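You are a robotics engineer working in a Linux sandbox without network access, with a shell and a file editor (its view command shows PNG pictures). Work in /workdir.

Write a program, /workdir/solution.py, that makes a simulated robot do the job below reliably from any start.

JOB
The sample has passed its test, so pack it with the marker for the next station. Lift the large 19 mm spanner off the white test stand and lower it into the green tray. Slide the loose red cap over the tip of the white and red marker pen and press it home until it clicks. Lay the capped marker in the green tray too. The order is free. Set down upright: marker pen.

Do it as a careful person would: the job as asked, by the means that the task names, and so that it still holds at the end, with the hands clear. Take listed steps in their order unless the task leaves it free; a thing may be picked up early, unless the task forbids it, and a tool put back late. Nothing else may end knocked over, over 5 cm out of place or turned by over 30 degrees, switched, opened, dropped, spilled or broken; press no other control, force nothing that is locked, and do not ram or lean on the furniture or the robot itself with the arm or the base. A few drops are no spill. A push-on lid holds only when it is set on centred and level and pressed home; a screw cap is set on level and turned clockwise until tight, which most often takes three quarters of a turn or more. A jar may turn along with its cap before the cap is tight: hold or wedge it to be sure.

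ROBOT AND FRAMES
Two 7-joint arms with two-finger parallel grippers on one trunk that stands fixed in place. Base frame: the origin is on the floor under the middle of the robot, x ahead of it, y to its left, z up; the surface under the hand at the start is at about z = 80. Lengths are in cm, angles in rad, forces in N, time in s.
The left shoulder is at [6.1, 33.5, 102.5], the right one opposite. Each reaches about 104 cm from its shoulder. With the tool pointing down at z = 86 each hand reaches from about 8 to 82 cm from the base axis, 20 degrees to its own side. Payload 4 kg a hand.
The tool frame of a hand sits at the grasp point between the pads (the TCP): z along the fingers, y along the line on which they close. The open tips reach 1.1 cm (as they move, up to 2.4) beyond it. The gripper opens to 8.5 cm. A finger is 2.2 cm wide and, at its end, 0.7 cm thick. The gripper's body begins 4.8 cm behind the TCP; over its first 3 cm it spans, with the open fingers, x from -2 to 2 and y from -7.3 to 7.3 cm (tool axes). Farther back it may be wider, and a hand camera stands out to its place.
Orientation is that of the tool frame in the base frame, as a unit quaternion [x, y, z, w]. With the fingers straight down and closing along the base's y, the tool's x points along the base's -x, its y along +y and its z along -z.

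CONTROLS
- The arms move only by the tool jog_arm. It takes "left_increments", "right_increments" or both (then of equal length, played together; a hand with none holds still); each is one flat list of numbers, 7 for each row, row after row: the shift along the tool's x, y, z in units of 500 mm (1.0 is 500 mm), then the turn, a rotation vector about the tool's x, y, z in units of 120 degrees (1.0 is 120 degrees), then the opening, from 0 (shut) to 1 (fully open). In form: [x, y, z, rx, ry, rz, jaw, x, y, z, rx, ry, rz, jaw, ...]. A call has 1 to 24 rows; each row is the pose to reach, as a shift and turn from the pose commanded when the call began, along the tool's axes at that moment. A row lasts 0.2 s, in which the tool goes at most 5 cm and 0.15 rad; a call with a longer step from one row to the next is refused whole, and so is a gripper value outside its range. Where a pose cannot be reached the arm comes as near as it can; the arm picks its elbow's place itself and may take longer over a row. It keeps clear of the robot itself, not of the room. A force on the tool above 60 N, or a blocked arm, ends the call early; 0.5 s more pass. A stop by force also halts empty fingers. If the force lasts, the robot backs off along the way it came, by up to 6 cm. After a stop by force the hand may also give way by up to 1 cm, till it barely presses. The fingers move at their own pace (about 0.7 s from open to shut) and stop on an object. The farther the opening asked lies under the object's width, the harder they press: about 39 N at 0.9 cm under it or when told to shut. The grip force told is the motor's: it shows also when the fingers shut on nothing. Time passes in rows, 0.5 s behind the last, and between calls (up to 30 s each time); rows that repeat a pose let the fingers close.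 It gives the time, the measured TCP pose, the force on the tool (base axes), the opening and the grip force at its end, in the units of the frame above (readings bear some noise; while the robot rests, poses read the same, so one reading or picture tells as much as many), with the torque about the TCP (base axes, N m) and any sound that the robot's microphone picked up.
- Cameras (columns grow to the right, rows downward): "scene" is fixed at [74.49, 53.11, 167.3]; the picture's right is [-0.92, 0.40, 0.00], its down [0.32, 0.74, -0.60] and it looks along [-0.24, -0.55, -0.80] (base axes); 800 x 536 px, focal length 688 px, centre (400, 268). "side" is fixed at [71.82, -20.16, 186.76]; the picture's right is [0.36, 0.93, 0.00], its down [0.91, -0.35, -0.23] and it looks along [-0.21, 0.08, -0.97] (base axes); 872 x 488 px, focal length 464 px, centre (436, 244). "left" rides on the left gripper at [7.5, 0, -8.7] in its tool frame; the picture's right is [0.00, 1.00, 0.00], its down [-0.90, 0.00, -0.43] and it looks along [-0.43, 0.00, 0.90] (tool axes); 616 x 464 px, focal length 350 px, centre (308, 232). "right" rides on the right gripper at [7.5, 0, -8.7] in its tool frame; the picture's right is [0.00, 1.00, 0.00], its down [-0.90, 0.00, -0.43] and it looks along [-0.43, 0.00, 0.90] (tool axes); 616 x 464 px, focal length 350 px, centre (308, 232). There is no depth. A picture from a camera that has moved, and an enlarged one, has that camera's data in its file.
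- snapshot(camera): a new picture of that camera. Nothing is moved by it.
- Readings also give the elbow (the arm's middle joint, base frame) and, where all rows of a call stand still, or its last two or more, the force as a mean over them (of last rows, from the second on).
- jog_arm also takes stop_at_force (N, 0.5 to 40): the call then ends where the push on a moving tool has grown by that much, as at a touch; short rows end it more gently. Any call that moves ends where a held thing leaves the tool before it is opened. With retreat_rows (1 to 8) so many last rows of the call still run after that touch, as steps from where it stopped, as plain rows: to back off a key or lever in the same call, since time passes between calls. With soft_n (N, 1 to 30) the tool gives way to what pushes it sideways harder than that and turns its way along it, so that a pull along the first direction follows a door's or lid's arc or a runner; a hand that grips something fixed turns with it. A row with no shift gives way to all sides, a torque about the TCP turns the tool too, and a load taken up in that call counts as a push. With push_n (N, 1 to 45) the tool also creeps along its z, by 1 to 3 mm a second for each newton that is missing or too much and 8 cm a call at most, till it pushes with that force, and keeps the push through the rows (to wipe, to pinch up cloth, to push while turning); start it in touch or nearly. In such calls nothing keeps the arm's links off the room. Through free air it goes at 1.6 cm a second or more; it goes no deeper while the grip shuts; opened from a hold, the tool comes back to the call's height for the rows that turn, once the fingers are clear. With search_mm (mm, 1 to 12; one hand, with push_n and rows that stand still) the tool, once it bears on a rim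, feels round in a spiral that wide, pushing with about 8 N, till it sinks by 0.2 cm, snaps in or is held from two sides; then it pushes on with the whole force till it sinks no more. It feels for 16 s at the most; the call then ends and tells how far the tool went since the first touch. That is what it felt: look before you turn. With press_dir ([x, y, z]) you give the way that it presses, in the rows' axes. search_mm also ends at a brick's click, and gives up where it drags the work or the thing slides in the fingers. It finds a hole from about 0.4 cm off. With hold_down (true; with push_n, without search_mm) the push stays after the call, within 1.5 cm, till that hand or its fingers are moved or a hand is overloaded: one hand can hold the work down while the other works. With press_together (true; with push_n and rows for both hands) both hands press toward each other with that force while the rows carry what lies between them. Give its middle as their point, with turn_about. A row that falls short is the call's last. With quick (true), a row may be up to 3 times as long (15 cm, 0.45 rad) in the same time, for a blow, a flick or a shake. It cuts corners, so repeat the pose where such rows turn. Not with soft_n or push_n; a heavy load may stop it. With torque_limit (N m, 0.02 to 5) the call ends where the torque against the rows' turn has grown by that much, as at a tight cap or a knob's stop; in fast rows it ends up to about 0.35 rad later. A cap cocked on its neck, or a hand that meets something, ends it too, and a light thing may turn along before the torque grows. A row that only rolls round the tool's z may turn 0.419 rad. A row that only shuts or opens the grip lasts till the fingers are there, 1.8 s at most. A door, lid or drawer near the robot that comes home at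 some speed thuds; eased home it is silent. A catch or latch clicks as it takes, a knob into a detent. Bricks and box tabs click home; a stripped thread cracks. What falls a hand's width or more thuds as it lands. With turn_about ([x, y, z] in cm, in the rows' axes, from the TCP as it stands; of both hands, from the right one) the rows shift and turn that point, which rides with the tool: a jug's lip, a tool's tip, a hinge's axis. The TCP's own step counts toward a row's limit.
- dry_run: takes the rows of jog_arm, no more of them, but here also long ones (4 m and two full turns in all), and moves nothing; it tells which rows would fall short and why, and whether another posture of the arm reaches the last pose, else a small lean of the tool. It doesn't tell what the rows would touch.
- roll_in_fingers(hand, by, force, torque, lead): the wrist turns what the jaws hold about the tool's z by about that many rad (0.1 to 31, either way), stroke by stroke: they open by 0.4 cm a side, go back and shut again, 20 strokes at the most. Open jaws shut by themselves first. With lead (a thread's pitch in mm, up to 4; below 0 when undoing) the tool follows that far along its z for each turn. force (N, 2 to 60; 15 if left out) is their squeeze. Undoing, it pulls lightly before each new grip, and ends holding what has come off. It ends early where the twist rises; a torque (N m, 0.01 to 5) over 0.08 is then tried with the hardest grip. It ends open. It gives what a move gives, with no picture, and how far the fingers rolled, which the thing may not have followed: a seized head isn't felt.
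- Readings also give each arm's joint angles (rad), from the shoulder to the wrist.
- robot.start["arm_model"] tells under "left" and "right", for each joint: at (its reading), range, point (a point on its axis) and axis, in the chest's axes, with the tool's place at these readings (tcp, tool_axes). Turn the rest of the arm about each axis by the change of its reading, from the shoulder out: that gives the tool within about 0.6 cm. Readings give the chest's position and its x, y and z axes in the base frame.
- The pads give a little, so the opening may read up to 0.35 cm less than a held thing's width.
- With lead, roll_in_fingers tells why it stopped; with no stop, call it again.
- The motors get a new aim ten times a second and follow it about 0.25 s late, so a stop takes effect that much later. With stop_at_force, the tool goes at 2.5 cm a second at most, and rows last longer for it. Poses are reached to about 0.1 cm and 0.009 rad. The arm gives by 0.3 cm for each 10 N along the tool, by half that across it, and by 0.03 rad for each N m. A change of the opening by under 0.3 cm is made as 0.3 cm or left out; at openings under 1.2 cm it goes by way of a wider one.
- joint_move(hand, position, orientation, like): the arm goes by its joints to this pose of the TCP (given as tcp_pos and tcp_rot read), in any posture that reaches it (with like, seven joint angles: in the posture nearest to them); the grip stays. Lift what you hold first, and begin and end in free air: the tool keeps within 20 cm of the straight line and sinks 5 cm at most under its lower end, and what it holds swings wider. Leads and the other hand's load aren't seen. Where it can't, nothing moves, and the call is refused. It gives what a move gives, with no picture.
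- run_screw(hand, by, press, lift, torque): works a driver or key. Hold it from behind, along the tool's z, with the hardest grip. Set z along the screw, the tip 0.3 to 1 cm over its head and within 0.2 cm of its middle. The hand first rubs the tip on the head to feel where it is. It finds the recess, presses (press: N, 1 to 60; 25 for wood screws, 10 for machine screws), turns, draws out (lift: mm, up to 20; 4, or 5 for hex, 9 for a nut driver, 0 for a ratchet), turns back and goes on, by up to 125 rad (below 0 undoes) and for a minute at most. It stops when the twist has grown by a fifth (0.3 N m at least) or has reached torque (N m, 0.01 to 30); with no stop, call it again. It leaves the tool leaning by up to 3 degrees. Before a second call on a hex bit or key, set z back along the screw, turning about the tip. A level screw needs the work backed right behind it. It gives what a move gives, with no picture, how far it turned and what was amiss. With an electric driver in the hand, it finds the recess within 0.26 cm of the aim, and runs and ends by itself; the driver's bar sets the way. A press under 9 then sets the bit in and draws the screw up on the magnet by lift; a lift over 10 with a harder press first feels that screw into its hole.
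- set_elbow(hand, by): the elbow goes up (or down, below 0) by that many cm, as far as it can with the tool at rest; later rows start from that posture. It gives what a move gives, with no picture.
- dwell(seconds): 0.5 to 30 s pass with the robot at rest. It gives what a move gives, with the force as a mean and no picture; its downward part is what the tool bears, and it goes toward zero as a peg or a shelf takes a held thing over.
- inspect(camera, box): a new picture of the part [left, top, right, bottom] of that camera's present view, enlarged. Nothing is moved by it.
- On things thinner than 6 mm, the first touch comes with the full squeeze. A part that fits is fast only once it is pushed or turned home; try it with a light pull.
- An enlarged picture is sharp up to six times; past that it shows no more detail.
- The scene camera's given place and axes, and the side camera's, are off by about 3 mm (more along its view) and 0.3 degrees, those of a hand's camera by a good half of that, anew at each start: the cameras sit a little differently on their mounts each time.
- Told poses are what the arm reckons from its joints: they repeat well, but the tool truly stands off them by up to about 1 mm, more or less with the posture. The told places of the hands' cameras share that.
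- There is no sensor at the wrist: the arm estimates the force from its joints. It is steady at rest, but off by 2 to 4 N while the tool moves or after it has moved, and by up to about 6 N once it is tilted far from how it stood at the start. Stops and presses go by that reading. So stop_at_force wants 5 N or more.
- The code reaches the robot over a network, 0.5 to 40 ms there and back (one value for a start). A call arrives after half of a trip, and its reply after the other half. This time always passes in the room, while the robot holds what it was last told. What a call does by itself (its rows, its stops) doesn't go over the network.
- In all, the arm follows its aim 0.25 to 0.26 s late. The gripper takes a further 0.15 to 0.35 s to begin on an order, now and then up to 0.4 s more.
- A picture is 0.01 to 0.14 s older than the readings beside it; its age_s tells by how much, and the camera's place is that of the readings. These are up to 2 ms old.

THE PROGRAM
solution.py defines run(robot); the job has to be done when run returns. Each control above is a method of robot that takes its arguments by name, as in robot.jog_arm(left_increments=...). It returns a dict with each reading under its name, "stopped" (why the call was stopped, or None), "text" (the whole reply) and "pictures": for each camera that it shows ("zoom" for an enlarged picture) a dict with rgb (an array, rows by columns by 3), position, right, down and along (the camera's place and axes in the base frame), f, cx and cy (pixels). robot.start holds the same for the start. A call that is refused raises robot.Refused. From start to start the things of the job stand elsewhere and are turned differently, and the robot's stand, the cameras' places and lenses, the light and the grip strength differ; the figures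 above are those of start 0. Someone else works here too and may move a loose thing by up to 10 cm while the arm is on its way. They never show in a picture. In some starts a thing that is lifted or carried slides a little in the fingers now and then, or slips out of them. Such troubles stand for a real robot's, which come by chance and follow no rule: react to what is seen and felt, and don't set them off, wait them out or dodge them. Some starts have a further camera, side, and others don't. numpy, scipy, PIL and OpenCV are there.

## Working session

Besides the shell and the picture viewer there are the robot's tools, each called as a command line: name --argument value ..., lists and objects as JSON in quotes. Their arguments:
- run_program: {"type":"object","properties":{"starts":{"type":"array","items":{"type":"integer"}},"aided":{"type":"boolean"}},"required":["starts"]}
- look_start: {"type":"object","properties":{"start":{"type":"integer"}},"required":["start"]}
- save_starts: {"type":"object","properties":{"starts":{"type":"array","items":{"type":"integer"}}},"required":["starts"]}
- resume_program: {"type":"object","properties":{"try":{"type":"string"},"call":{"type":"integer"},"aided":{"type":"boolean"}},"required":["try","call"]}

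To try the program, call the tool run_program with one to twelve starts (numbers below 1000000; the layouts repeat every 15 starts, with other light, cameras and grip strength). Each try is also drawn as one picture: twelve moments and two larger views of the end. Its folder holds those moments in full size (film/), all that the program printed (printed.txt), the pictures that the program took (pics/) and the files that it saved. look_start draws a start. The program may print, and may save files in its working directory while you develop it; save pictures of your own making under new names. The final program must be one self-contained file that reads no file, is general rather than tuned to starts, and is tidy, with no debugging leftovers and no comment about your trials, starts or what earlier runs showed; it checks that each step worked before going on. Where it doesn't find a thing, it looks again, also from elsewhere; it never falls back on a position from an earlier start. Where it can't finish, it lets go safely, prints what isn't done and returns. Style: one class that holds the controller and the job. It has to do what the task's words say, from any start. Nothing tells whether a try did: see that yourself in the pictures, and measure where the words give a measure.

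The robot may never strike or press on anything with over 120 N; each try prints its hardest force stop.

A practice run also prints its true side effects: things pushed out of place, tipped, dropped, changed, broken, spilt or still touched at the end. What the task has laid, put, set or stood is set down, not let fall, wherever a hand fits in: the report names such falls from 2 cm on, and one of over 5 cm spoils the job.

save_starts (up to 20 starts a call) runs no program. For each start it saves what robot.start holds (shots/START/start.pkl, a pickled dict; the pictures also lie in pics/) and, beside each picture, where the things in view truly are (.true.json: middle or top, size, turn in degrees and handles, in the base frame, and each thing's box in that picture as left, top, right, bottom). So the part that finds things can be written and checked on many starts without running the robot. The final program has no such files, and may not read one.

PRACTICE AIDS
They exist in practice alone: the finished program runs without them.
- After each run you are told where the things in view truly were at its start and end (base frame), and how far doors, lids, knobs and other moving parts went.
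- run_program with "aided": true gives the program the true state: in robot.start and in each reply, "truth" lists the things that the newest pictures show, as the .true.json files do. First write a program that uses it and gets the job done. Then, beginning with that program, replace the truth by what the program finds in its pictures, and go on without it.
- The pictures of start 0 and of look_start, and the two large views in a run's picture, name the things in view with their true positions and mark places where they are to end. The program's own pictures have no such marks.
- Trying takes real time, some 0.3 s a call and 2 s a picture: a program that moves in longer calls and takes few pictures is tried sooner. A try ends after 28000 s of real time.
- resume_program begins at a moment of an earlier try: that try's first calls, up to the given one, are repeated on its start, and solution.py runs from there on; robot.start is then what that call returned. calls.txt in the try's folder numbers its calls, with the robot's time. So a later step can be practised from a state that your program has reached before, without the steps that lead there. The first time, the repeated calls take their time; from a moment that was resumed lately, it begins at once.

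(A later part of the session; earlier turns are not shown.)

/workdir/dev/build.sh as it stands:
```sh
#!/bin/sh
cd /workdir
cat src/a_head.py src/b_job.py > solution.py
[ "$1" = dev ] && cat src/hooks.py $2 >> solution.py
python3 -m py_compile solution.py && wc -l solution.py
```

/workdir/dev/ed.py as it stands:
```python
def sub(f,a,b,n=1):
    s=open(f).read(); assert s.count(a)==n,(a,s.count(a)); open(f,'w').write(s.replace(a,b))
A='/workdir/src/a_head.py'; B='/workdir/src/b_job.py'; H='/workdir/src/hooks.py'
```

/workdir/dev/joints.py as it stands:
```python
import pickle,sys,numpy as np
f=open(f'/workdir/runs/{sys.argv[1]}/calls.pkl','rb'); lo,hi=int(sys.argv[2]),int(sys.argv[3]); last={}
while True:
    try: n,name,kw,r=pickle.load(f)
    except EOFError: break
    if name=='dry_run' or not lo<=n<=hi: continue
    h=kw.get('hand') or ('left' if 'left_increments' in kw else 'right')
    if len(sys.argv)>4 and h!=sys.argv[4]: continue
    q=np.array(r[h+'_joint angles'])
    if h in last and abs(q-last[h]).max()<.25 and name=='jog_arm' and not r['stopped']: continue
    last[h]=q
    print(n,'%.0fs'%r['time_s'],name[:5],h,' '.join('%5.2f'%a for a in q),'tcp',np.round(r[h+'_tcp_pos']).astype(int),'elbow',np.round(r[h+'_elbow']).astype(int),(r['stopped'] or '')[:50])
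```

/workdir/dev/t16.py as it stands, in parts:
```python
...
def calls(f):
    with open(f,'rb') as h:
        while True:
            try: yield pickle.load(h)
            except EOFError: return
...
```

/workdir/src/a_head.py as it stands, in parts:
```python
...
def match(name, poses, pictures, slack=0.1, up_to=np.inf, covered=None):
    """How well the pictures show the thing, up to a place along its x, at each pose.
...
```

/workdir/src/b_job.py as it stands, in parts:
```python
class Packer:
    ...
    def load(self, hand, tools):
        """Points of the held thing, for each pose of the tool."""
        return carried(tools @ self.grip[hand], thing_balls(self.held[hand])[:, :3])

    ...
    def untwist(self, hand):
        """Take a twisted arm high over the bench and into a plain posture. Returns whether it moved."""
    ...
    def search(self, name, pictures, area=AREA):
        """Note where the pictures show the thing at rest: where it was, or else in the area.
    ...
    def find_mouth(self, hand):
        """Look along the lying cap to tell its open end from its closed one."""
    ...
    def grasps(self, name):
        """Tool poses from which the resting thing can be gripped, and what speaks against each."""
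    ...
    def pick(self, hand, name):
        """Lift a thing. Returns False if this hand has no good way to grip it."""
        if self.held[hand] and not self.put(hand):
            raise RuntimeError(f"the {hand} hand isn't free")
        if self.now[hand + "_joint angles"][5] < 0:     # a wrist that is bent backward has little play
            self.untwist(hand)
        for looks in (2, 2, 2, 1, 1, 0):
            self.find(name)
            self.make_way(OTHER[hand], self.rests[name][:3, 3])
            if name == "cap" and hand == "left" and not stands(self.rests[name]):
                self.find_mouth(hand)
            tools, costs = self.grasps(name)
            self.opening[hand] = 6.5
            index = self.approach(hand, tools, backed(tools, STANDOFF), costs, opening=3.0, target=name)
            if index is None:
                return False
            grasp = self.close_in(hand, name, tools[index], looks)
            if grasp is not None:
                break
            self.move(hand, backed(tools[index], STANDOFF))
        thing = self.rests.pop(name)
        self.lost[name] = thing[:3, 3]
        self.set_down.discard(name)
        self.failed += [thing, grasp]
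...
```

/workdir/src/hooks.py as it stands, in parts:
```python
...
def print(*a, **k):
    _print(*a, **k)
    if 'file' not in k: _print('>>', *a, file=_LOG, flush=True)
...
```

View /workdir/runs/057_start413/film.png

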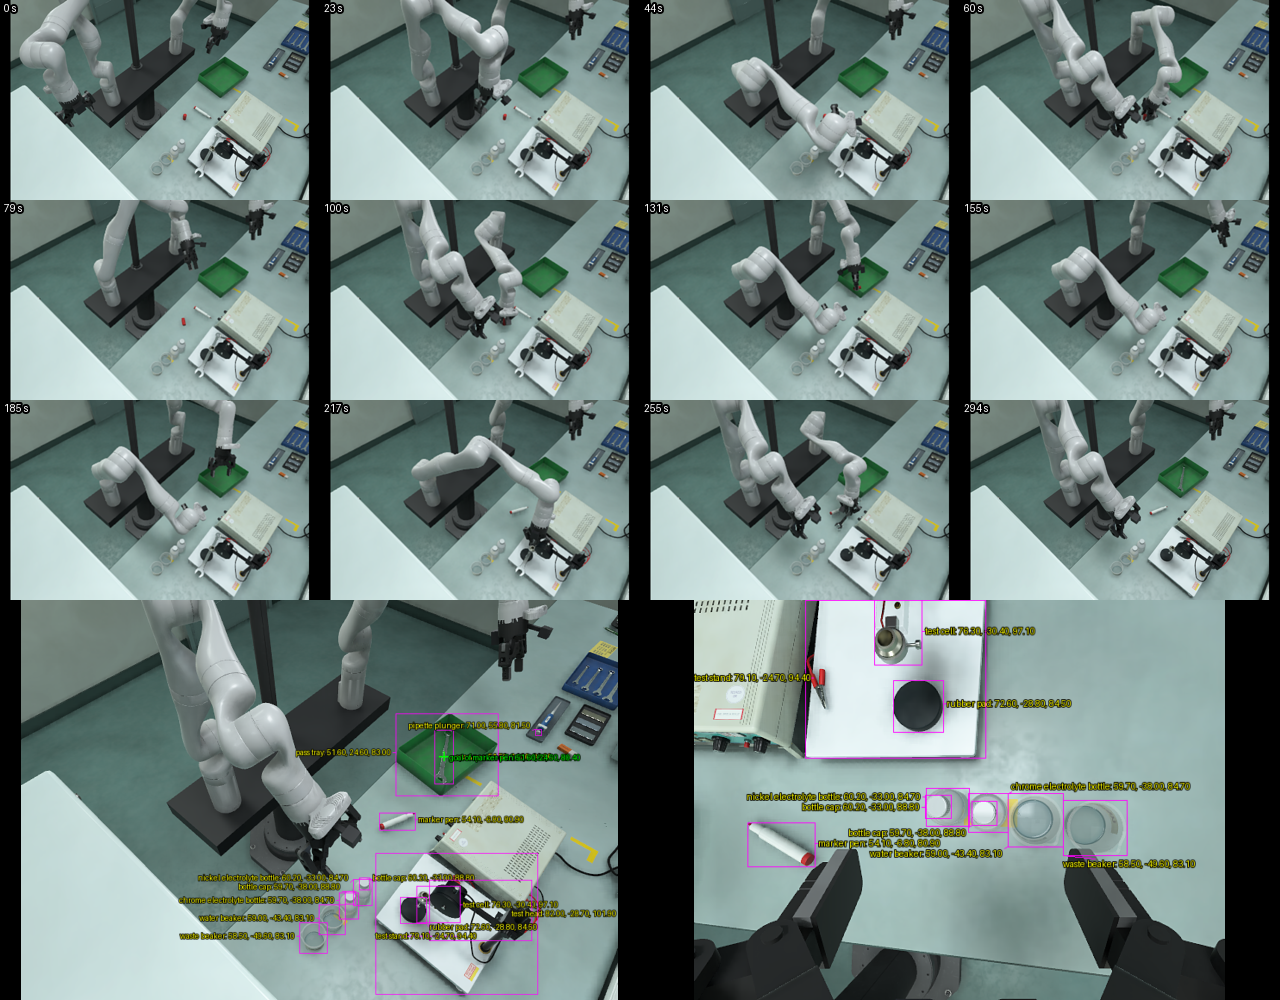

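```bash
cd /workdir; python3 dev/joints.py 057_start416 1 160 right | cut -c1-150; python3 - <<'E'
import glob,re,numpy as np,pickle
rows=[]
for f in sorted(glob.glob('/workdir/runs/0[3-5]*/log.txt')):
    L=open(f).read().split('\n')
    for i,l in enumerate(L):
        m=re.match(r'>> Setback: the (cap|marker|pen) slipped',l)
        if not m: continue
        j=re.search(r'jog \w+ \[.*?\] (\[.*?\])',L[i-1])
        if not j: continue
        at=np.array(eval(j[1]))
        for k in L[i+1:i+12]:
            s=re.match(r'#\d+ \d+s search '+m[1]+r' (\(([-\d.]+) ([-\d.]+) ([-\d.]+)|NOT)',k)
            if s:
                to=np.array([float(s[q]) for q in (2,3,4)]) if s[2] else None
                rows.append((m[1],f.split('/')[3],at.round().tolist(),None if to is None else (to-at)[:2].round().tolist())); break
for n in ('cap','marker','pen'):
    print(n,[(int(r[2][2]-82),r[3] and tuple(map(int,r[3]))) for r in rows if r[0]==n])
E
python3 -c "
import pickle;s=pickle.load(open('/workdir/shots/3/start.pkl','rb'));print(s['arm_model']['right']['range'],s['arm_model']['left']['range'])"
```

```text
9 14s jog_a right -2.31 -0.58 -1.80  1.27 -0.56  1.70 -2.75 tcp [ 50 -26 110] elbow [ 21 -15 137] 
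10 23s joint right -0.02  0.30 -0.03  1.30  0.01  1.54 -0.01 tcp [ 50 -33 111] elbow [ 18 -34 143] 
12 26s jog_a right  0.29  0.29 -0.14  1.46  0.20  0.85 -0.18 tcp [ 61 -13 111] elbow [ 18 -30 143] 
15 28s jog_a right -0.34  0.20 -0.04  1.62 -0.37  0.94  0.45 tcp [ 57 -39 109] elbow [ 14 -36 144] 
18 41s jog_a right  0.11  0.34 -0.28  1.46 -0.21  0.95  0.31 tcp [ 56  -7 108] elbow [ 20 -32 142] 
21 43s jog_a right  1.20  0.48  0.27  1.35  0.50  1.13 -0.68 tcp [ 49   6 107] elbow [ 14 -15 140] 
24 46s jog_a right  1.67  0.68  0.22  1.87  1.20  1.18 -1.75 tcp [36  7 98] elbow [  4  -7 135] 
29 52s jog_a right  1.85 -0.61  1.56  1.65  0.59  1.01 -0.33 tcp [ 57 -39 109] elbow [ 14 -55 137] 
60 76s jog_a right  3.05 -0.72  2.10  1.55  0.74  1.04 -1.11 tcp [53 -4 94] elbow [ 34 -34 134] 
65 82s jog_a right  3.06 -1.04  2.00  1.60  1.16  1.01 -1.36 tcp [55 -2 83] elbow [ 42 -34 124] 
70 92s jog_a right  2.58 -1.60  1.33  1.43  0.99  1.35  0.97 tcp [ 56 -11  88] elbow [ 42 -55 102] 
89 114s jog_a right  1.90 -0.78  1.38  1.63  0.85  1.17 -0.53 tcp [ 57 -39 109] elbow [ 17 -60 133] 
93 122s jog_a right  2.47 -0.94  1.64  2.10  1.28  0.23 -0.74 tcp [ 49   0 101] elbow [ 33 -53 128] 
106 141s jog_a right  1.89 -0.79  1.36  1.64  0.86  1.17 -0.55 tcp [ 57 -39 109] elbow [ 16 -61 132] 
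114 149s jog_a right  2.97 -1.02  1.77  1.14  1.31  1.57  0.77 tcp [ 69 -17  98] elbow [ 41 -38 125] 
133 170s jog_a right  2.96 -0.90  1.74  1.74  1.22  1.42  0.27 tcp [ 51 -11  93] elbow [ 38 -37 129] 
134 172s jog_a right  3.06 -0.98  1.90  1.84  1.33  1.33 -0.09 tcp [ 50 -11  85] elbow [ 41 -34 126] 
148 180s jog_a right  3.06 -1.22  1.71  1.76  1.51  1.56 -0.10 tcp [52 -9 83] elbow [ 45 -35 118] stopped in row 13 (right hand): the force on the t
149 181s jog_a right  3.06 -1.22  1.71  1.76  1.51  1.55 -0.10 tcp [52 -9 83] elbow [ 45 -35 118] stopped in row 4 (right hand): the force on the to
157 192s jog_a right  2.04 -1.07  1.06  1.64  1.19  1.51 -0.77 tcp [ 57 -39 109] elbow [ 23 -65 123] 
cap [(10, (1, 3)), (7, (8, 5)), (10, (3, -18)), (9, (3, -4)), (5, (5, 1)), (15, (-9, -6)), (8, (-3, 6)), (6, (-2, -6)), (10, (-1, -1)), (9, (9, -4)), (4, (1, -6)), (4, (6, -5)), (6, (-3, -7)), (13, (2, -11)), (4, (2, -2)), (7, (4, 19)), (6, (1, 0)), (8, (-6, 13)), (10, (-1, -1)), (10, (-2, -4)), (9, (9, 2)), (9, (7, 1)), (8, (-5, -8)), (7, (-4, -3)), (10, (0, -4)), (6, (3, -8)), (10, (-1, -6)), (9, None), (8, (7, -10))]
marker [(5, (1, -4)), (7, (-1, -2)), (4, (-2, 0)), (7, (7, 1)), (5, (2, 1)), (3, (0, 3)), (4, (-5, 2)), (5, (-4, -5)), (4, (-2, -1))]
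pen []
[[-3.05433, 3.05433], [-2.19911, 2.19911], [-3.05433, 3.05433], [0.03491, 2.53073], [-3.05433, 3.05433], [-2.04204, 2.04204], [-3.05433, 3.05433]] [[-3.05433, 3.05433], [-2.19911, 2.19911], [-3.05433, 3.05433], [0.03491, 2.53073], [-3.05433, 3.05433], [-2.04204, 2.04204], [-3.05433, 3.05433]]
```

```bash
cd /workdir; python3 - <<'E'
import glob,pickle,numpy as np,collections
out=collections.defaultdict(list)
for d in sorted(glob.glob('runs/0[45]*/calls.pkl')):
    f=open(d,'rb'); qs={'left':[],'right':[]}; allq={'left':[],'right':[]}
    while True:
        try: n,name,kw,r=pickle.load(f)
        except Exception: break
        if name=='dry_run': continue
        for h,sg in (('left',1),('right',-1)):
            allq[h].append(r[h+'_joint angles'])
            if np.linalg.norm(np.subtract(r[h+'_tcp_pos'],(57,39*sg,109)))<3:
                q=tuple(np.round(r[h+'_joint angles'],0)[[0,1,2,4,5]].astype(int).tolist())
                if not qs[h] or qs[h][-1]!=q: qs[h].append(q)
    for h in qs:
        if any(abs(q[0])>1 or abs(q[2])>1 or abs(q[3])>1 or q[4]<0 for q in qs[h]): print(d.split('/')[1],h,qs[h],np.round(abs(np.array(allq[h])).max(0),1))
    out['n'].append(d)
print(len(out['n']))
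E
```

```text
042_start325 right [(-1, 0, -1, 0, 1), (-3, 0, -2, -1, 1)] [3.  1.1 2.8 2.2 1.6 1.9 2.4]
046_start301 right [(0, 0, 0, 0, 1), (-1, 1, -2, 1, 1)] [1.2 1.6 1.7 2.1 1.6 1.6 2.3]
047_start17 left [(0, 0, 0, 0, 1), (-1, 0, -1, -3, -1), (0, 0, 0, 0, 1)] [1.6 1.2 2.  2.2 3.1 1.5 3.1]
049_start403 right [(-1, 0, 0, 0, 1), (-1, 0, -1, 0, 1), (0, 0, 1, -1, 1), (2, -1, 2, 0, 1)] [2.9 1.6 1.9 2.1 1.2 1.9 2.5]
049_start406 right [(0, 0, 0, 0, 1), (2, -1, 2, 0, 1), (-1, 0, 0, 0, 1), (0, 0, 0, 0, 1)] [1.9 1.3 1.7 1.9 1.2 1.7 2.6]
049_start408 right [(-1, 0, 0, 0, 1), (2, -1, 1, 1, 1), (0, 0, 0, 0, 1)] [1.9 1.1 1.5 2.2 2.8 1.5 2.4]
050_start301 right [(0, 0, 0, 0, 1), (0, 0, 1, -1, 1), (2, -1, 2, 0, 1)] [2.9 1.2 1.7 1.8 1.2 1.6 2.3]
050_start408 right [(-1, 0, 0, 0, 1), (2, -1, 1, 1, 1), (-1, 0, -1, 0, 1), (0, 0, 0, 0, 1), (-1, 1, -1, 0, 1)] [3.1 1.8 2.1 2.1 1.5 1.5 2.4]
055_start27 left [(0, 0, 0, 0, 1), (-2, -1, -2, -1, 1), (-3, -1, -2, -1, 1)] [3.1 1.6 2.5 2.3 1.4 1.8 3.1]
055_start400 left [(0, 0, 0, 0, 1), (1, 0, 1, 2, -1), (0, 0, 1, -1, 1)] [1.7 1.1 2.  2.  2.8 1.9 2.6]
055_start400 right [(-1, 0, -1, 0, 1), (-3, 0, -2, -1, 1)] [2.6 1.1 2.9 2.2 1.4 1.7 2.5]
055_start42 right [(-1, 0, 0, 0, 1), (0, 0, 0, 0, 1), (-1, 0, -1, 0, 1), (-1, 0, 0, 3, -1), (0, 0, 0, 0, 1)] [1.2 1.3 1.5 2.  2.9 1.5 2.8]
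057_start413 left [(-1, 0, 0, 0, 1), (-3, 0, -2, -1, 1), (-3, -1, -2, -1, 1), (-3, 0, -2, -1, 1), (-3, -1, -2, -1, 1)] [3.1 1.2 2.7 2.3 1.7 1.9 2.7]
057_start416 right [(0, 0, 0, 0, 1), (2, -1, 2, 1, 1), (2, -1, 1, 1, 1), (2, -1, 1, 1, 2)] [3.1 1.6 2.1 2.1 1.6 1.7 2.8]
41
```

```bash
cd /workdir/dev; python3 - <<'E'
from ed import *
sub(B, """        if self.now[hand + "_joint angles"][5] < 0:     # a wrist that is bent backward has little play
            self.untwist(hand)
""", "")
sub(B, """                self.find_mouth(hand)
            tools, costs = self.grasps(name)
""", """                self.find_mouth(hand)
            joints = self.now[hand + "_joint angles"]
            if abs(joints[0]) > 1.7 or joints[5] < 0:       # a flipped shoulder or wrist has little play
                self.untwist(hand)
            tools, costs = self.grasps(name)
""")
E
cd ..; dev/build.sh dev
```

```text
1589 solution.py
```

run_program --starts '[416,413,27,400,301,408]' --aided true

```text
start 416: the program ran to its end; ended at 256 s after 168 calls; force stops 0; side effects: none; picture: runs/058_start416/film.png
truly, at the start (base frame, cm): spanner middle [73.2, -22.9, 85.6], turned -82.0 degrees; pass tray top [50.9, 14.7, 80.4], turned -177.0 degrees; marker pen middle [56.9, -1.9, 80.9], turned -90.0 degrees; pass tray middle [50.9, 14.7, 83.0], turned -177.0 degrees; handwheel middle [52.4, -75.0, 100.9], turned to -0.0 degrees (shut -1350.0, open 1560.0); anvil middle [52.8, -75.0, 112.9], slid to -0.0 (shut -3.0, open 3.5); stop key middle [68.7, 10.0, 87.9], slid to -0.0 (shut 0.0, open 0.2); list key middle [68.5, 6.3, 87.9], slid to -0.0 (shut 0.0, open 0.2); save key middle [68.4, 10.0, 85.7], slid to -0.0 (shut 0.0, open 0.2); start key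 middle [68.3, 8.1, 85.7], slid to -0.0 (shut 0.0, open 0.2); mode key middle [68.3, 6.3, 85.7], slid to -0.0 (shut 0.0, open 0.2); end point knob middle [67.5, 3.2, 86.3], turned to 0.0 degrees (shut -60.0, open 60.0); left tilt foot middle [68.4, 20.5, 81.9], turned to -0.0 degrees (shut 0.0, open 95.0); balance knob middle [67.4, -3.3, 86.5], turned to 0.0 degrees (shut -120.0, open 120.0); marker cap middle [50.9, -12.0, 82.2], turned -90.0 degrees; right tilt foot middle [67.7, -4.3, 81.9], turned to -0.0 degrees (shut 0.0, open 95.0)
truly, at the end (base frame, cm): spanner middle [50.9, 15.1, 80.9], turned -29.0 degrees; pass tray top [50.9, 14.7, 80.4], turned -177.0 degrees; marker pen middle [60.2, 21.5, 86.3], turned 43.0 degrees; bottle cap middle [59.7, -33.0, 88.8], turned -98.0 degrees; bottle cap middle [60.2, -28.0, 88.8], turned -123.0 degrees; marker cap middle [60.1, 21.5, 91.4], turned -99.0 degrees; chrome electrolyte bottle middle [59.7, -33.0, 84.7], turned -98.0 degrees; water beaker middle [59.0, -38.3, 83.1], turned -138.0 degrees; test cell middle [76.3, -25.4, 97.1], slid to -0.2 (shut -0.2, open 0.4); waste beaker middle [58.5, -44.6, 83.1], turned -140.0 degrees; nickel electrolyte bottle middle [60.2, -28.0, 84.7], turned -123.0 degrees; test head middle [82.0, -23.6, 101.9], slid to 9.0 (shut 0.0, open 10.0); rubber pad middle [72.5, -23.8, 84.5], turned -90.0 degrees; left tilt foot middle [68.4, 20.5, 81.9], turned to -0.0 degrees (shut 0.0, open 95.0); anvil middle [52.8, -75.0, 112.9], slid to -0.0 (shut -3.0, open 3.5); handwheel middle [52.4, -75.0, 100.9], turned to -0.0 degrees (shut -1350.0, open 1560.0)
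truly, parts that move: handwheel turns from -1350 (shut) to 1560 (open) degrees: -0 at the start, -0 to -0 on the way, -0 at the end; anvil slides from -30 (shut) to 35 (open) mm: -0 at the start, -0 to -0 on the way, -0 at the end; stop key slides from 0 (shut) to 2 (open) mm: -0 at the start, -0 to -0 on the way, -0 at the end; list key slides from 0 (shut) to 2 (open) mm: -0 at the start, -0 to -0 on the way, -0 at the end; save key slides from 0 (shut) to 2 (open) mm: -0 at the start, -0 to -0 on the way, -0 at the end; start key slides from 0 (shut) to 2 (open) mm: -0 at the start, -0 to -0 on the way, -0 at the end; mode key slides from 0 (shut) to 2 (open) mm: -0 at the start, -0 to -0 on the way, -0 at the end; end point knob turns from -60 (shut) to 60 (open) degrees: 0 at the start, 0 to 0 on the way, 0 at the end
Done.
calls 168 pictures 39 time 256.0

start 413: the program ran to its end; ended at 236 s after 151 calls; force stops 0; side effects: none; picture: runs/058_start413/film.png
truly, at the start (base frame, cm): spanner middle [73.2, -27.9, 85.6], turned -82.0 degrees; pass tray top [51.6, 24.6, 80.4], turned -99.0 degrees; marker pen middle [56.9, -6.9, 80.9], turned -90.0 degrees; pass tray middle [51.6, 24.6, 83.0], turned -99.0 degrees; anvil middle [52.8, -80.0, 112.9], slid to -0.0 (shut -3.0, open 3.5); handwheel middle [52.4, -80.0, 100.9], turned to -0.0 degrees (shut -1350.0, open 1560.0); stop key middle [68.7, 5.0, 87.9], slid to -0.0 (shut 0.0, open 0.2); save key middle [68.4, 5.0, 85.7], slid to -0.0 (shut 0.0, open 0.2); list key middle [68.5, 1.3, 87.9], slid to -0.0 (shut 0.0, open 0.2); start key middle [68.3, 3.1, 85.7], slid to -0.0 (shut 0.0, open 0.2); left tilt foot middle [68.4, 15.5, 81.9], turned to -0.0 degrees (shut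 0.0, open 95.0); mode key middle [68.3, 1.3, 85.7], slid to -0.0 (shut 0.0, open 0.2); end point knob middle [67.5, -1.9, 86.3], turned to 0.0 degrees (shut -60.0, open 60.0); balance knob middle [67.4, -8.3, 86.5], turned to 0.0 degrees (shut -120.0, open 120.0); marker cap middle [50.9, -17.0, 82.2], turned -90.0 degrees; waste beaker middle [58.5, -49.6, 83.1], turned -140.0 degrees
truly, at the end (base frame, cm): spanner middle [52.0, 24.7, 80.9], turned -131.0 degrees; pass tray top [51.6, 24.6, 80.4], turned -99.0 degrees; marker pen middle [47.3, 35.0, 86.3], turned 28.0 degrees; bottle cap middle [59.7, -38.0, 88.8], turned -98.0 degrees; marker cap middle [47.2, 35.0, 91.4], turned -112.0 degrees; bottle cap middle [60.2, -33.0, 88.8], turned -123.0 degrees; test cell middle [76.3, -30.4, 97.1], slid to -0.2 (shut -0.2, open 0.4); chrome electrolyte bottle middle [59.7, -38.0, 84.7], turned -98.0 degrees; nickel electrolyte bottle middle [60.2, -33.0, 84.7], turned -123.0 degrees; water beaker middle [59.0, -43.4, 83.1], turned -138.0 degrees; test head middle [82.0, -28.7, 101.9], slid to 9.0 (shut 0.0, open 10.0); waste beaker middle [58.5, -49.6, 83.1], turned -140.0 degrees; rubber pad middle [72.6, -29.0, 84.5], turned -90.0 degrees; pass tray middle [51.6, 24.6, 83.0], turned -99.0 degrees; pipette plunger middle [71.0, 55.8, 81.5], slid to -0.0 (shut 0.0, open 1.5); test stand middle [79.1, -24.7, 94.4], turned -90.0 degrees
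truly, parts that move: anvil slides from -30 (shut) to 35 (open) mm: -0 at the start, -0 to -0 on the way, -0 at the end; handwheel turns from -1350 (shut) to 1560 (open) degrees: -0 at the start, -0 to -0 on the way, -0 at the end; stop key slides from 0 (shut) to 2 (open) mm: -0 at the start, -0 to -0 on the way, -0 at the end; save key slides from 0 (shut) to 2 (open) mm: -0 at the start, -0 to -0 on the way, -0 at the end; list key slides from 0 (shut) to 2 (open) mm: -0 at the start, -0 to -0 on the way, -0 at the end; start key slides from 0 (shut) to 2 (open) mm: -0 at the start, -0 to -0 on the way, -0 at the end; left tilt foot turns from 0 (shut) to 95 (open) degrees: -0 at the start, -0 to -0 on the way, -0 at the end; mode key slides from 0 (shut) to 2 (open) mm: -0 at the start, -0 to -0 on the way, -0 at the end
Done.
calls 151 pictures 34 time 235.9

start 27: the program ran to its end; ended at 369 s after 256 calls; force stops 0; side effects: none; picture: runs/058_start27/film.png
truly, at the start (base frame, cm): spanner middle [78.2, -22.9, 85.6], turned -82.0 degrees; pass tray top [62.5, 34.2, 80.4], turned -176.0 degrees; marker pen middle [61.9, -1.9, 80.9], turned -90.0 degrees; pass tray middle [62.5, 34.2, 83.0], turned -176.0 degrees; marker cap middle [55.9, -12.0, 82.2], turned -90.0 degrees; bottle cap middle [65.2, -28.0, 88.8], turned -123.0 degrees; stop key middle [73.7, 10.0, 87.9], slid to -0.0 (shut 0.0, open 0.2); left tilt foot middle [73.4, 20.5, 81.9], turned to -0.0 degrees (shut 0.0, open 95.0); bottle cap middle [64.7, -33.0, 88.8], turned -98.0 degrees; save key middle [73.4, 10.0, 85.7], slid to -0.0 (shut 0.0, open 0.2); start key middle [73.3, 8.1, 85.7], slid to -0.0 (shut 0.0, open 0.2); nickel electrolyte bottle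 middle [65.2, -28.0, 84.7], turned -123.0 degrees; end point knob middle [72.5, 3.1, 86.3], turned to 0.0 degrees (shut -60.0, open 60.0); chrome electrolyte bottle middle [64.7, -33.0, 84.7], turned -98.0 degrees; water beaker middle [64.0, -38.4, 83.1], turned -138.0 degrees; balance knob middle [72.4, -3.3, 86.5], turned to 0.0 degrees (shut -120.0, open 120.0)
truly, at the end (base frame, cm): spanner middle [63.3, 34.4, 80.9], turned -144.0 degrees; pass tray top [62.6, 34.3, 80.4], turned -176.0 degrees; marker pen middle [52.7, 39.5, 86.3], turned 126.0 degrees; marker cap middle [52.6, 39.6, 91.4], turned -130.0 degrees; bottle cap middle [64.7, -33.0, 88.8], turned -98.0 degrees; bottle cap middle [65.2, -28.0, 88.8], turned -123.0 degrees; chrome electrolyte bottle middle [64.7, -33.0, 84.7], turned -98.0 degrees; water beaker middle [64.0, -38.4, 83.1], turned -138.0 degrees; waste beaker middle [63.5, -44.6, 83.1], turned -140.0 degrees; pass tray middle [62.6, 34.3, 83.0], turned -176.0 degrees; nickel electrolyte bottle middle [65.2, -28.0, 84.7], turned -123.0 degrees; test cell middle [81.3, -25.4, 97.1], slid to -0.2 (shut -0.2, open 0.4); test head middle [87.0, -23.7, 101.9], slid to 9.0 (shut 0.0, open 10.0); rubber pad middle [77.5, -23.8, 84.5], turned -90.0 degrees; left tilt foot middle [73.4, 20.5, 81.9], turned to -0.0 degrees (shut 0.0, open 95.0); stop key middle [73.7, 10.0, 87.9], slid to -0.0 (shut 0.0, open 0.2)
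truly, parts that move: stop key slides from 0 (shut) to 2 (open) mm: -0 at the start, -0 to -0 on the way, -0 at the end; left tilt foot turns from 0 (shut) to 95 (open) degrees: -0 at the start, -0 to -0 on the way, -0 at the end; save key slides from 0 (shut) to 2 (open) mm: -0 at the start, -0 to -0 on the way, -0 at the end; start key slides from 0 (shut) to 2 (open) mm: -0 at the start, -0 to -0 on the way, -0 at the end; end point knob turns from -60 (shut) to 60 (open) degrees: 0 at the start, 0 to 0 on the way, 0 at the end; balance knob turns from -120 (shut) to 120 (open) degrees: 0 at the start, 0 to 0 on the way, 0 at the end; right tilt foot turns from 0 (shut) to 95 (open) degrees: -0 at the start, -0 to -0 on the way, -0 at the end; list key slides from 0 (shut) to 2 (open) mm: -0 at the start, -0 to -0 on the way, -0 at the end
Setback: the marker slipped out of the right hand.
Setback: the spanner slipped out of the left hand.
Setback: the spanner slipped out of the left hand.
Setback: the spanner slipped out of the left hand.
Setback: the spanner slipped out of the left hand.
Done.
calls 256 pictures 57 time 369.0

start 400: the program ran to its end; ended at 213 s after 137 calls; force stops 0; side effects: none; picture: runs/058_start400/film.png
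truly, at the start (base frame, cm): spanner middle [73.2, -27.9, 85.6], turned -82.0 degrees; pass tray top [52.2, 16.6, 80.4], turned 76.0 degrees; marker pen middle [56.9, -6.9, 80.9], turned -90.0 degrees; bottle cap middle [60.2, -33.0, 88.8], turned -123.0 degrees; bottle cap middle [59.7, -38.0, 88.8], turned -98.0 degrees; pass tray middle [52.2, 16.6, 83.0], turned 76.0 degrees; nickel electrolyte bottle middle [60.2, -33.0, 84.7], turned -123.0 degrees; chrome electrolyte bottle middle [59.7, -38.0, 84.7], turned -98.0 degrees; marker cap middle [50.9, -17.0, 82.2], turned -90.0 degrees; stop key middle [68.7, 5.0, 87.9], slid to -0.0 (shut 0.0, open 0.2); water beaker middle [59.0, -43.4, 83.1], turned -138.0 degrees; save key middle [68.4, 5.0, 85.7], slid to -0.0 (shut 0.0, open 0.2); list key middle [68.5, 1.3, 87.9], slid to -0.0 (shut 0.0, open 0.2); test cell middle [76.3, -30.4, 97.1], slid to -0.2 (shut -0.2, open 0.4); start key middle [68.3, 3.1, 85.7], slid to -0.0 (shut 0.0, open 0.2); mode key middle [68.3, 1.3, 85.7], slid to -0.0 (shut 0.0, open 0.2)
truly, at the end (base frame, cm): spanner middle [52.2, 16.8, 80.9], turned -135.0 degrees; pass tray top [52.2, 16.6, 80.4], turned 76.0 degrees; marker pen middle [48.0, 27.5, 86.3], turned 3.0 degrees; bottle cap middle [59.7, -38.0, 88.8], turned -98.0 degrees; bottle cap middle [60.2, -33.0, 88.8], turned -123.0 degrees; marker cap middle [47.9, 27.5, 91.4], turned -87.0 degrees; test cell middle [76.3, -30.4, 97.1], slid to -0.2 (shut -0.2, open 0.4); chrome electrolyte bottle middle [59.7, -38.0, 84.7], turned -98.0 degrees; nickel electrolyte bottle middle [60.2, -33.0, 84.7], turned -123.0 degrees; water beaker middle [59.0, -43.4, 83.1], turned -138.0 degrees; test head middle [82.0, -28.7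, 101.9], slid to 9.0 (shut 0.0, open 10.0); waste beaker middle [58.5, -49.6, 83.1], turned -140.0 degrees; rubber pad middle [72.5, -28.8, 84.5], turned -90.0 degrees; pipette plunger middle [71.0, 55.8, 81.5], slid to -0.0 (shut 0.0, open 1.5); pass tray middle [52.2, 16.6, 83.0], turned 76.0 degrees; test stand middle [79.1, -24.7, 94.4], turned -90.0 degrees
truly, parts that move: stop key slides from 0 (shut) to 2 (open) mm: -0 at the start, -0 to -0 on the way, -0 at the end; save key slides from 0 (shut) to 2 (open) mm: -0 at the start, -0 to -0 on the way, -0 at the end; list key slides from 0 (shut) to 2 (open) mm: -0 at the start, -0 to -0 on the way, -0 at the end; test cell slides from -2 (shut) to 4 (open) mm: -2 at the start, -2 to -2 on the way, -2 at the end; start key slides from 0 (shut) to 2 (open) mm: -0 at the start, -0 to -0 on the way, -0 at the end; mode key slides from 0 (shut) to 2 (open) mm: -0 at the start, -0 to -0 on the way, -0 at the end; end point knob turns from -60 (shut) to 60 (open) degrees: 0 at the start, 0 to 0 on the way, 0 at the end; left tilt foot turns from 0 (shut) to 95 (open) degrees: -0 at the start, -0 to -0 on the way, -0 at the end
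Done.
calls 137 pictures 31 time 213.5

start 301: the program ran to its end; ended at 263 s after 167 calls; force stops 0; side effects: none; picture: runs/058_start301/film.png
truly, at the start (base frame, cm): spanner middle [83.2, -17.9, 85.6], turned -82.0 degrees; pass tray top [69.2, 46.3, 80.4], turned -10.0 degrees; marker pen middle [66.9, 3.1, 80.9], turned -90.0 degrees; handwheel middle [62.4, -70.0, 100.9], turned to -0.0 degrees (shut -1350.0, open 1560.0); anvil middle [62.8, -70.0, 112.9], slid to -0.0 (shut -3.0, open 3.5); load lever middle [66.6, -83.9, 94.2], turned to -0.0 degrees (shut 0.0, open 60.0); waste beaker middle [68.5, -39.6, 83.1], turned -140.0 degrees; marker cap middle [60.9, -7.0, 82.2], turned -90.0 degrees; stop key middle [78.7, 15.0, 87.9], slid to -0.0 (shut 0.0, open 0.2); water beaker middle [69.0, -33.4, 83.1], turned -138.0 degrees; list key middle [78.5, 11.3, 87.9], slid to -0.0 (shut 0.0, open 0.2)
truly, at the end (base frame, cm): spanner middle [69.1, 46.2, 80.9], turned 22.0 degrees; pass tray top [69.2, 46.3, 80.4], turned -10.0 degrees; marker pen middle [60.7, 53.9, 86.3], turned -146.0 degrees; marker cap middle [60.8, 54.0, 91.4], turned 125.0 degrees; bottle cap middle [69.7, -28.0, 88.8], turned -98.0 degrees; waste beaker middle [68.5, -39.6, 83.1], turned -140.0 degrees; bottle cap middle [70.2, -23.0, 88.8], turned -123.0 degrees; water beaker middle [69.0, -33.4, 83.1], turned -138.0 degrees; chrome electrolyte bottle middle [69.7, -28.0, 84.7], turned -98.0 degrees; pass tray middle [69.2, 46.3, 83.0], turned -10.0 degrees; anvil middle [62.8, -70.0, 112.9], slid to -0.0 (shut -3.0, open 3.5); handwheel middle [62.4, -70.0, 100.9], turned to -0.0 degrees (shut -1350.0, open 1560.0); nickel electrolyte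 bottle middle [70.2, -23.0, 84.7], turned -123.0 degrees; test cell middle [86.3, -20.4, 97.1], slid to -0.2 (shut -0.2, open 0.4); left tilt foot middle [78.4, 25.5, 81.9], turned to -0.0 degrees (shut 0.0, open 95.0); rubber pad middle [82.6, -18.8, 84.5], turned -90.0 degrees
truly, parts that move: handwheel turns from -1350 (shut) to 1560 (open) degrees: -0 at the start, -0 to -0 on the way, -0 at the end; anvil slides from -30 (shut) to 35 (open) mm: -0 at the start, -0 to -0 on the way, -0 at the end; load lever turns from 0 (shut) to 60 (open) degrees: -0 at the start, -0 to -0 on the way, -0 at the end; stop key slides from 0 (shut) to 2 (open) mm: -0 at the start, -0 to -0 on the way, -0 at the end; list key slides from 0 (shut) to 2 (open) mm: -0 at the start, -0 to -0 on the way, -0 at the end; end point knob turns from -60 (shut) to 60 (open) degrees: 0 at the start, 0 to 0 on the way, 0 at the end; start key slides from 0 (shut) to 2 (open) mm: -0 at the start, -0 to -0 on the way, -0 at the end; mode key slides from 0 (shut) to 2 (open) mm: -0 at the start, -0 to -0 on the way, -0 at the end
Done.
calls 167 pictures 37 time 263.2

start 408: the program ran to its end; ended at 298 s after 199 calls; force stops 0; side effects: none; picture: runs/058_start408/film.png
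truly, at the start (base frame, cm): spanner middle [78.2, -17.9, 85.6], turned -82.0 degrees; pass tray top [55.9, 38.4, 80.4], turned -71.0 degrees; marker pen middle [61.9, 3.1, 80.9], turned -90.0 degrees; anvil middle [57.8, -70.0, 112.9], slid to -0.0 (shut -3.0, open 3.5); handwheel middle [57.4, -70.0, 100.9], turned to -0.0 degrees (shut -1350.0, open 1560.0); pass tray middle [55.9, 38.4, 83.0], turned -71.0 degrees; stop key middle [73.7, 15.0, 87.9], slid to -0.0 (shut 0.0, open 0.2); list key middle [73.5, 11.3, 87.9], slid to -0.0 (shut 0.0, open 0.2); save key middle [73.4, 15.0, 85.7], slid to -0.0 (shut 0.0, open 0.2); start key middle [73.3, 13.1, 85.7], slid to -0.0 (shut 0.0, open 0.2); mode key middle [73.3, 11.3, 85.7], slid to -0.0 (shut 0.0, open 0.2); end point knob middle [72.5, 8.1, 86.3], turned to 0.0 degrees (shut -60.0, open 60.0); marker cap middle [55.9, -7.0, 82.2], turned -90.0 degrees; left tilt foot middle [73.4, 25.5, 81.9], turned to -0.0 degrees (shut 0.0, open 95.0); load lever middle [61.6, -83.9, 94.2], turned to -0.0 degrees (shut 0.0, open 60.0); waste beaker middle [63.5, -39.6, 83.1], turned -140.0 degrees
truly, at the end (base frame, cm): spanner middle [55.9, 38.6, 80.9], turned -39.0 degrees; pass tray top [55.9, 38.4, 80.4], turned -71.0 degrees; marker pen middle [58.8, 49.7, 86.3], turned -51.0 degrees; marker cap middle [58.7, 49.8, 91.4], turned -148.0 degrees; bottle cap middle [64.7, -28.0, 88.8], turned -98.0 degrees; bottle cap middle [65.2, -23.0, 88.8], turned -123.0 degrees; waste beaker middle [63.5, -39.6, 83.1], turned -140.0 degrees; pass tray middle [55.9, 38.4, 83.0], turned -71.0 degrees; water beaker middle [64.0, -33.4, 83.1], turned -138.0 degrees; chrome electrolyte bottle middle [64.7, -28.0, 84.7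], turned -98.0 degrees; anvil middle [57.8, -70.0, 112.9], slid to -0.0 (shut -3.0, open 3.5); nickel electrolyte bottle middle [65.2, -23.0, 84.7], turned -123.0 degrees; handwheel middle [57.4, -70.0, 100.9], turned to -0.0 degrees (shut -1350.0, open 1560.0); test cell middle [81.3, -20.4, 97.1], slid to -0.2 (shut -0.2, open 0.4); left tilt foot middle [73.4, 25.5, 81.9], turned to -0.0 degrees (shut 0.0, open 95.0); stop key middle [73.7, 15.0, 87.9], slid to -0.0 (shut 0.0, open 0.2)
truly, parts that move: anvil slides from -30 (shut) to 35 (open) mm: -0 at the start, -0 to -0 on the way, -0 at the end; handwheel turns from -1350 (shut) to 1560 (open) degrees: -0 at the start, -0 to -0 on the way, -0 at the end; stop key slides from 0 (shut) to 2 (open) mm: -0 at the start, -0 to -0 on the way, -0 at the end; list key slides from 0 (shut) to 2 (open) mm: -0 at the start, -0 to -0 on the way, -0 at the end; save key slides from 0 (shut) to 2 (open) mm: -0 at the start, -0 to -0 on the way, -0 at the end; start key slides from 0 (shut) to 2 (open) mm: -0 at the start, -0 to -0 on the way, -0 at the end; mode key slides from 0 (shut) to 2 (open) mm: -0 at the start, -0 to -0 on the way, -0 at the end; end point knob turns from -60 (shut) to 60 (open) degrees: 0 at the start, 0 to 0 on the way, 0 at the end
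Setback: the spanner slipped out of the right hand.
Setback: the spanner slipped out of the left hand.
Setback: the left arm didn't get there (stopped in row 2 (left hand): the held thing left the tool; the commanded pose is now the measured one).
Done.
calls 199 pictures 47 time 297.8
```

```bash
cd /workdir; grep -v "^   #.*dry" runs/058_start408/log.txt | grep -B7 -A14 "left arm didn't get there" | cut -c1-220; echo ------; grep -v "^   #.*dry" runs/058_start27/log.txt | grep -B3 -A1 "spanner slipped" | cut -c1-200
```

```text
#142 214s pick left spanner True grip (-0.53 0.00 2.02 h0.0 e0.5) w 1.56 cpu 0.6
#149 228s look_in_hand left True grip (-0.62 0.00 2.32 h0.0 e-0.1) at (55.84 38.66 89.09 h-38.8 e0.5) [] true ([55.9, 38.5, 88.9], -39.0, 1, 149) cpu 0.4
#149 228s search tray (55.76 38.64 80.00 h109.2 e0.0) [0.25] n2 true ([55.9, 38.4, 83.0], -71.0, 0, 149) cpu 0.2
   #152 jog left ['stop_at_force'] [56.48, 38.2, 84.61] F [0.5, -0.1, -2.4] w 1.56 
   #153 jog left ['stop_at_force'] [56.59, 38.18, 83.6] F [1.2, -0.9, 2.4] w 0.0 stopped in row 12 (left hand): touch
>> Setback: the spanner slipped out of the left hand.
   #154 jog left [] [56.44, 38.14, 85.57] F [0.4, -0.3, -1.6] w 0.0 stopped in row 2 (left hand): the held thing left the tool
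>> Setback: the left arm didn't get there (stopped in row 2 (left hand): the held thing left the tool; the commanded pose is now the measured one).
#166 252s search spanner (56.24 38.56 80.90 h-38.6 e0.0) [0.41, 0.12, 0.13, 0.43, 0.27, 0.43, 0.43] n3 true ([56.1, 38.4, 80.9], -39.0, 0, 166) cpu 2.1
#169 258s search spanner (56.19 38.46 80.90 h-38.7 e0.0) [0.37] n1 true ([56.1, 38.4, 80.9], -39.0, 0, 169) cpu 0.1
#171 260s search spanner (56.11 38.44 80.90 h-38.8 e0.0) [0.28] n1 true ([56.1, 38.4, 80.9], -39.0, 0, 171) cpu 0.1
#171 260s close_in left spanner tool (56.97 37.84 82.85 h-38.7 e0.0) z [-0. -0. -1.] in thing [ 1.   -0.    1.95] crowd 0.00 cpu 0.2
   #173 jog left ['stop_at_force'] [56.97, 37.88, 82.76] F [-0.4, 0.0, -0.4] w 4.0 
#175 266s seize left spanner (56.19 38.46 80.90 h-38.7 e0.0) z [-0.01 -0.   -1.  ] F [-1.1, 0.5, -0.4] w 1.56 cpu 0.0
#176 267s pick left spanner True grip (-1.02 0.00 2.01 h-0.0 e-0.2) w 1.56 cpu 0.5
#182 274s look_in_hand left True grip (-1.07 0.00 1.77 h-0.0 e-0.4) at (55.90 38.69 89.66 h-38.7 e0.2) [] true ([55.9, 38.6, 89.4], -39.0, 0, 182) cpu 0.4
#182 274s search tray (55.77 38.64 80.00 h109.2 e0.0) [0.24] n2 true ([55.9, 38.4, 83.0], -71.0, 0, 182) cpu 0.2
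   #185 jog left ['stop_at_force'] [56.82, 37.93, 84.26] F [1.0, -0.6, -2.7] w 1.56 
   #186 jog left ['stop_at_force'] [56.84, 37.88, 82.89] F [-0.1, -0.8, -0.3] w 1.56 stopped in row 13 (left hand): touch
   #187 jog left ['stop_at_force'] [56.81, 37.9, 82.89] F [0.4, -0.7, -1.5] w 1.56 stopped in row 4 (left hand): touch
#192 288s search spanner (55.81 38.69 80.90 h-39.0 e0.0) [0.42] n2 true ([55.9, 38.6, 80.9], -39.0, 0, 192) cpu 0.1
#194 294s put left tray=True True pen(58.72 49.71 86.30 h139.2 e90.0) tray(56.10 38.47 80.00 h109.2 e0.0) spanner(55.81 38.69 80.90 h-39.0 e0.0) cpu 1.4
------
#134 200s seize left spanner (58.32 -1.07 80.50 h-75.9 e0.0) z [-0. -0. -1.] F [-0.6, -0.8, 1.7] w 1.56 cpu 0.0
#135 201s pick left spanner True grip (-0.53 0.00 2.01 h0.0 e0.0) w 1.56 cpu 0.6
   #137 jog left [] [58.35, -1.47, 90.53] F [0.2, 1.0, -0.6] w 0.0 stopped in row 4 (left hand): the held thing left the tool
>> Setback: the spanner slipped out of the left hand.
#148 218s search spanner (57.05 -1.10 80.50 h-76.0 e0.0) [0.38, 0.04, 0.38, 0.17, 0.17, 0.07, 0.15] n3 true ([57.2, -1.2, 80.5], -76.0, 0, 148) cpu 2.0
--
#159 235s seize left spanner (57.26 -1.30 80.50 h-76.0 e0.0) z [ 0.  0. -1.] F [-0.4, 0.5, 1.5] w 1.56 cpu 0.0
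#160 236s pick left spanner True grip (-1.05 0.00 1.98 h-0.0 e-0.0) w 1.56 cpu 0.5
   #162 jog left [] [57.78, -1.21, 92.97] F [0.4, -0.1, 0.5] w 0.0 stopped in row 6 (left hand): the held thing left the tool
>> Setback: the spanner slipped out of the left hand.
#173 253s search spanner (57.34 -1.08 80.50 h-74.0 e0.0) [0.35, 0.03, 0.13, 0.19, 0.18, 0.07, 0.1] n3 true ([57.5, -1.2, 80.5], -74.0, 0, 173) cpu 2.0
--
#184 269s seize left spanner (57.53 -1.31 80.50 h-73.9 e0.0) z [-0.   -0.01 -1.  ] F [-1.2, -0.8, 0.4] w 1.56 cpu 0.0
#185 270s pick left spanner True grip (-1.01 0.00 1.99 h-0.0 e0.6) w 1.56 cpu 0.6
   #187 jog left [] [60.68, 20.7, 93.16] F [-0.8, -0.1, 0.5] w 0.0 stopped in row 18 (left hand): the held thing left the tool
>> Setback: the spanner slipped out of the left hand.
#196 286s search spanner (63.99 16.88 80.50 h-148.0 e0.0) [0.32, 0.16, 0.15, 0.35, 0.36, 0.35, 0.2] n3 true ([63.7, 16.8, 80.5], -148.0, 0, 196) cpu 1.9
--
   #207 jog left ['stop_at_force'] [56.78, 12.5, 82.92] F [0.3, 0.1, 1.0] w 1.56 
#208 305s pick left spanner True grip (2.06 0.00 2.02 h-180.0 e-0.3) w 1.56 cpu 0.5
   #210 jog left [] [56.88, 12.9, 91.39] F [-0.1, -0.6, -0.3] w 0.0 stopped in row 5 (left hand): the held thing left the tool
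>> Setback: the spanner slipped out of the left hand.
#219 317s search spanner (59.13 13.93 80.50 h-146.5 e0.0) [0.14, 0.03, 0.0, 0.32, 0.11, 0.32, 0.12] n3 true ([58.9, 14.0, 80.5], -146.0, 0, 219) cpu 2.0
```

```bash
cd /workdir; dev/build.sh; cp solution.py dev/final_f.py; mkdir -p src_v8; cp src/a_head.py src/b_job.py src_v8/; awk 'length>115' solution.py | wc -l; python3 - <<'E'
import ast,re
src=open('/workdir/solution.py').read(); t=ast.parse(src)
names=[n.name for n in ast.walk(t) if isinstance(n,ast.FunctionDef)]+[x.id for n in t.body if isinstance(n,ast.Assign) for tg in n.targets for x in ast.walk(tg) if isinstance(x,ast.Name)]+[a.asname or a.name for n in t.body if isinstance(n,(ast.Import,ast.ImportFrom)) for a in n.names]
print('unused:',[n for n in names if len(re.findall(r'\b'+n+r'\b',src))<2])
E
```

```text
1515 solution.py
0
unused: ['__init__']
```

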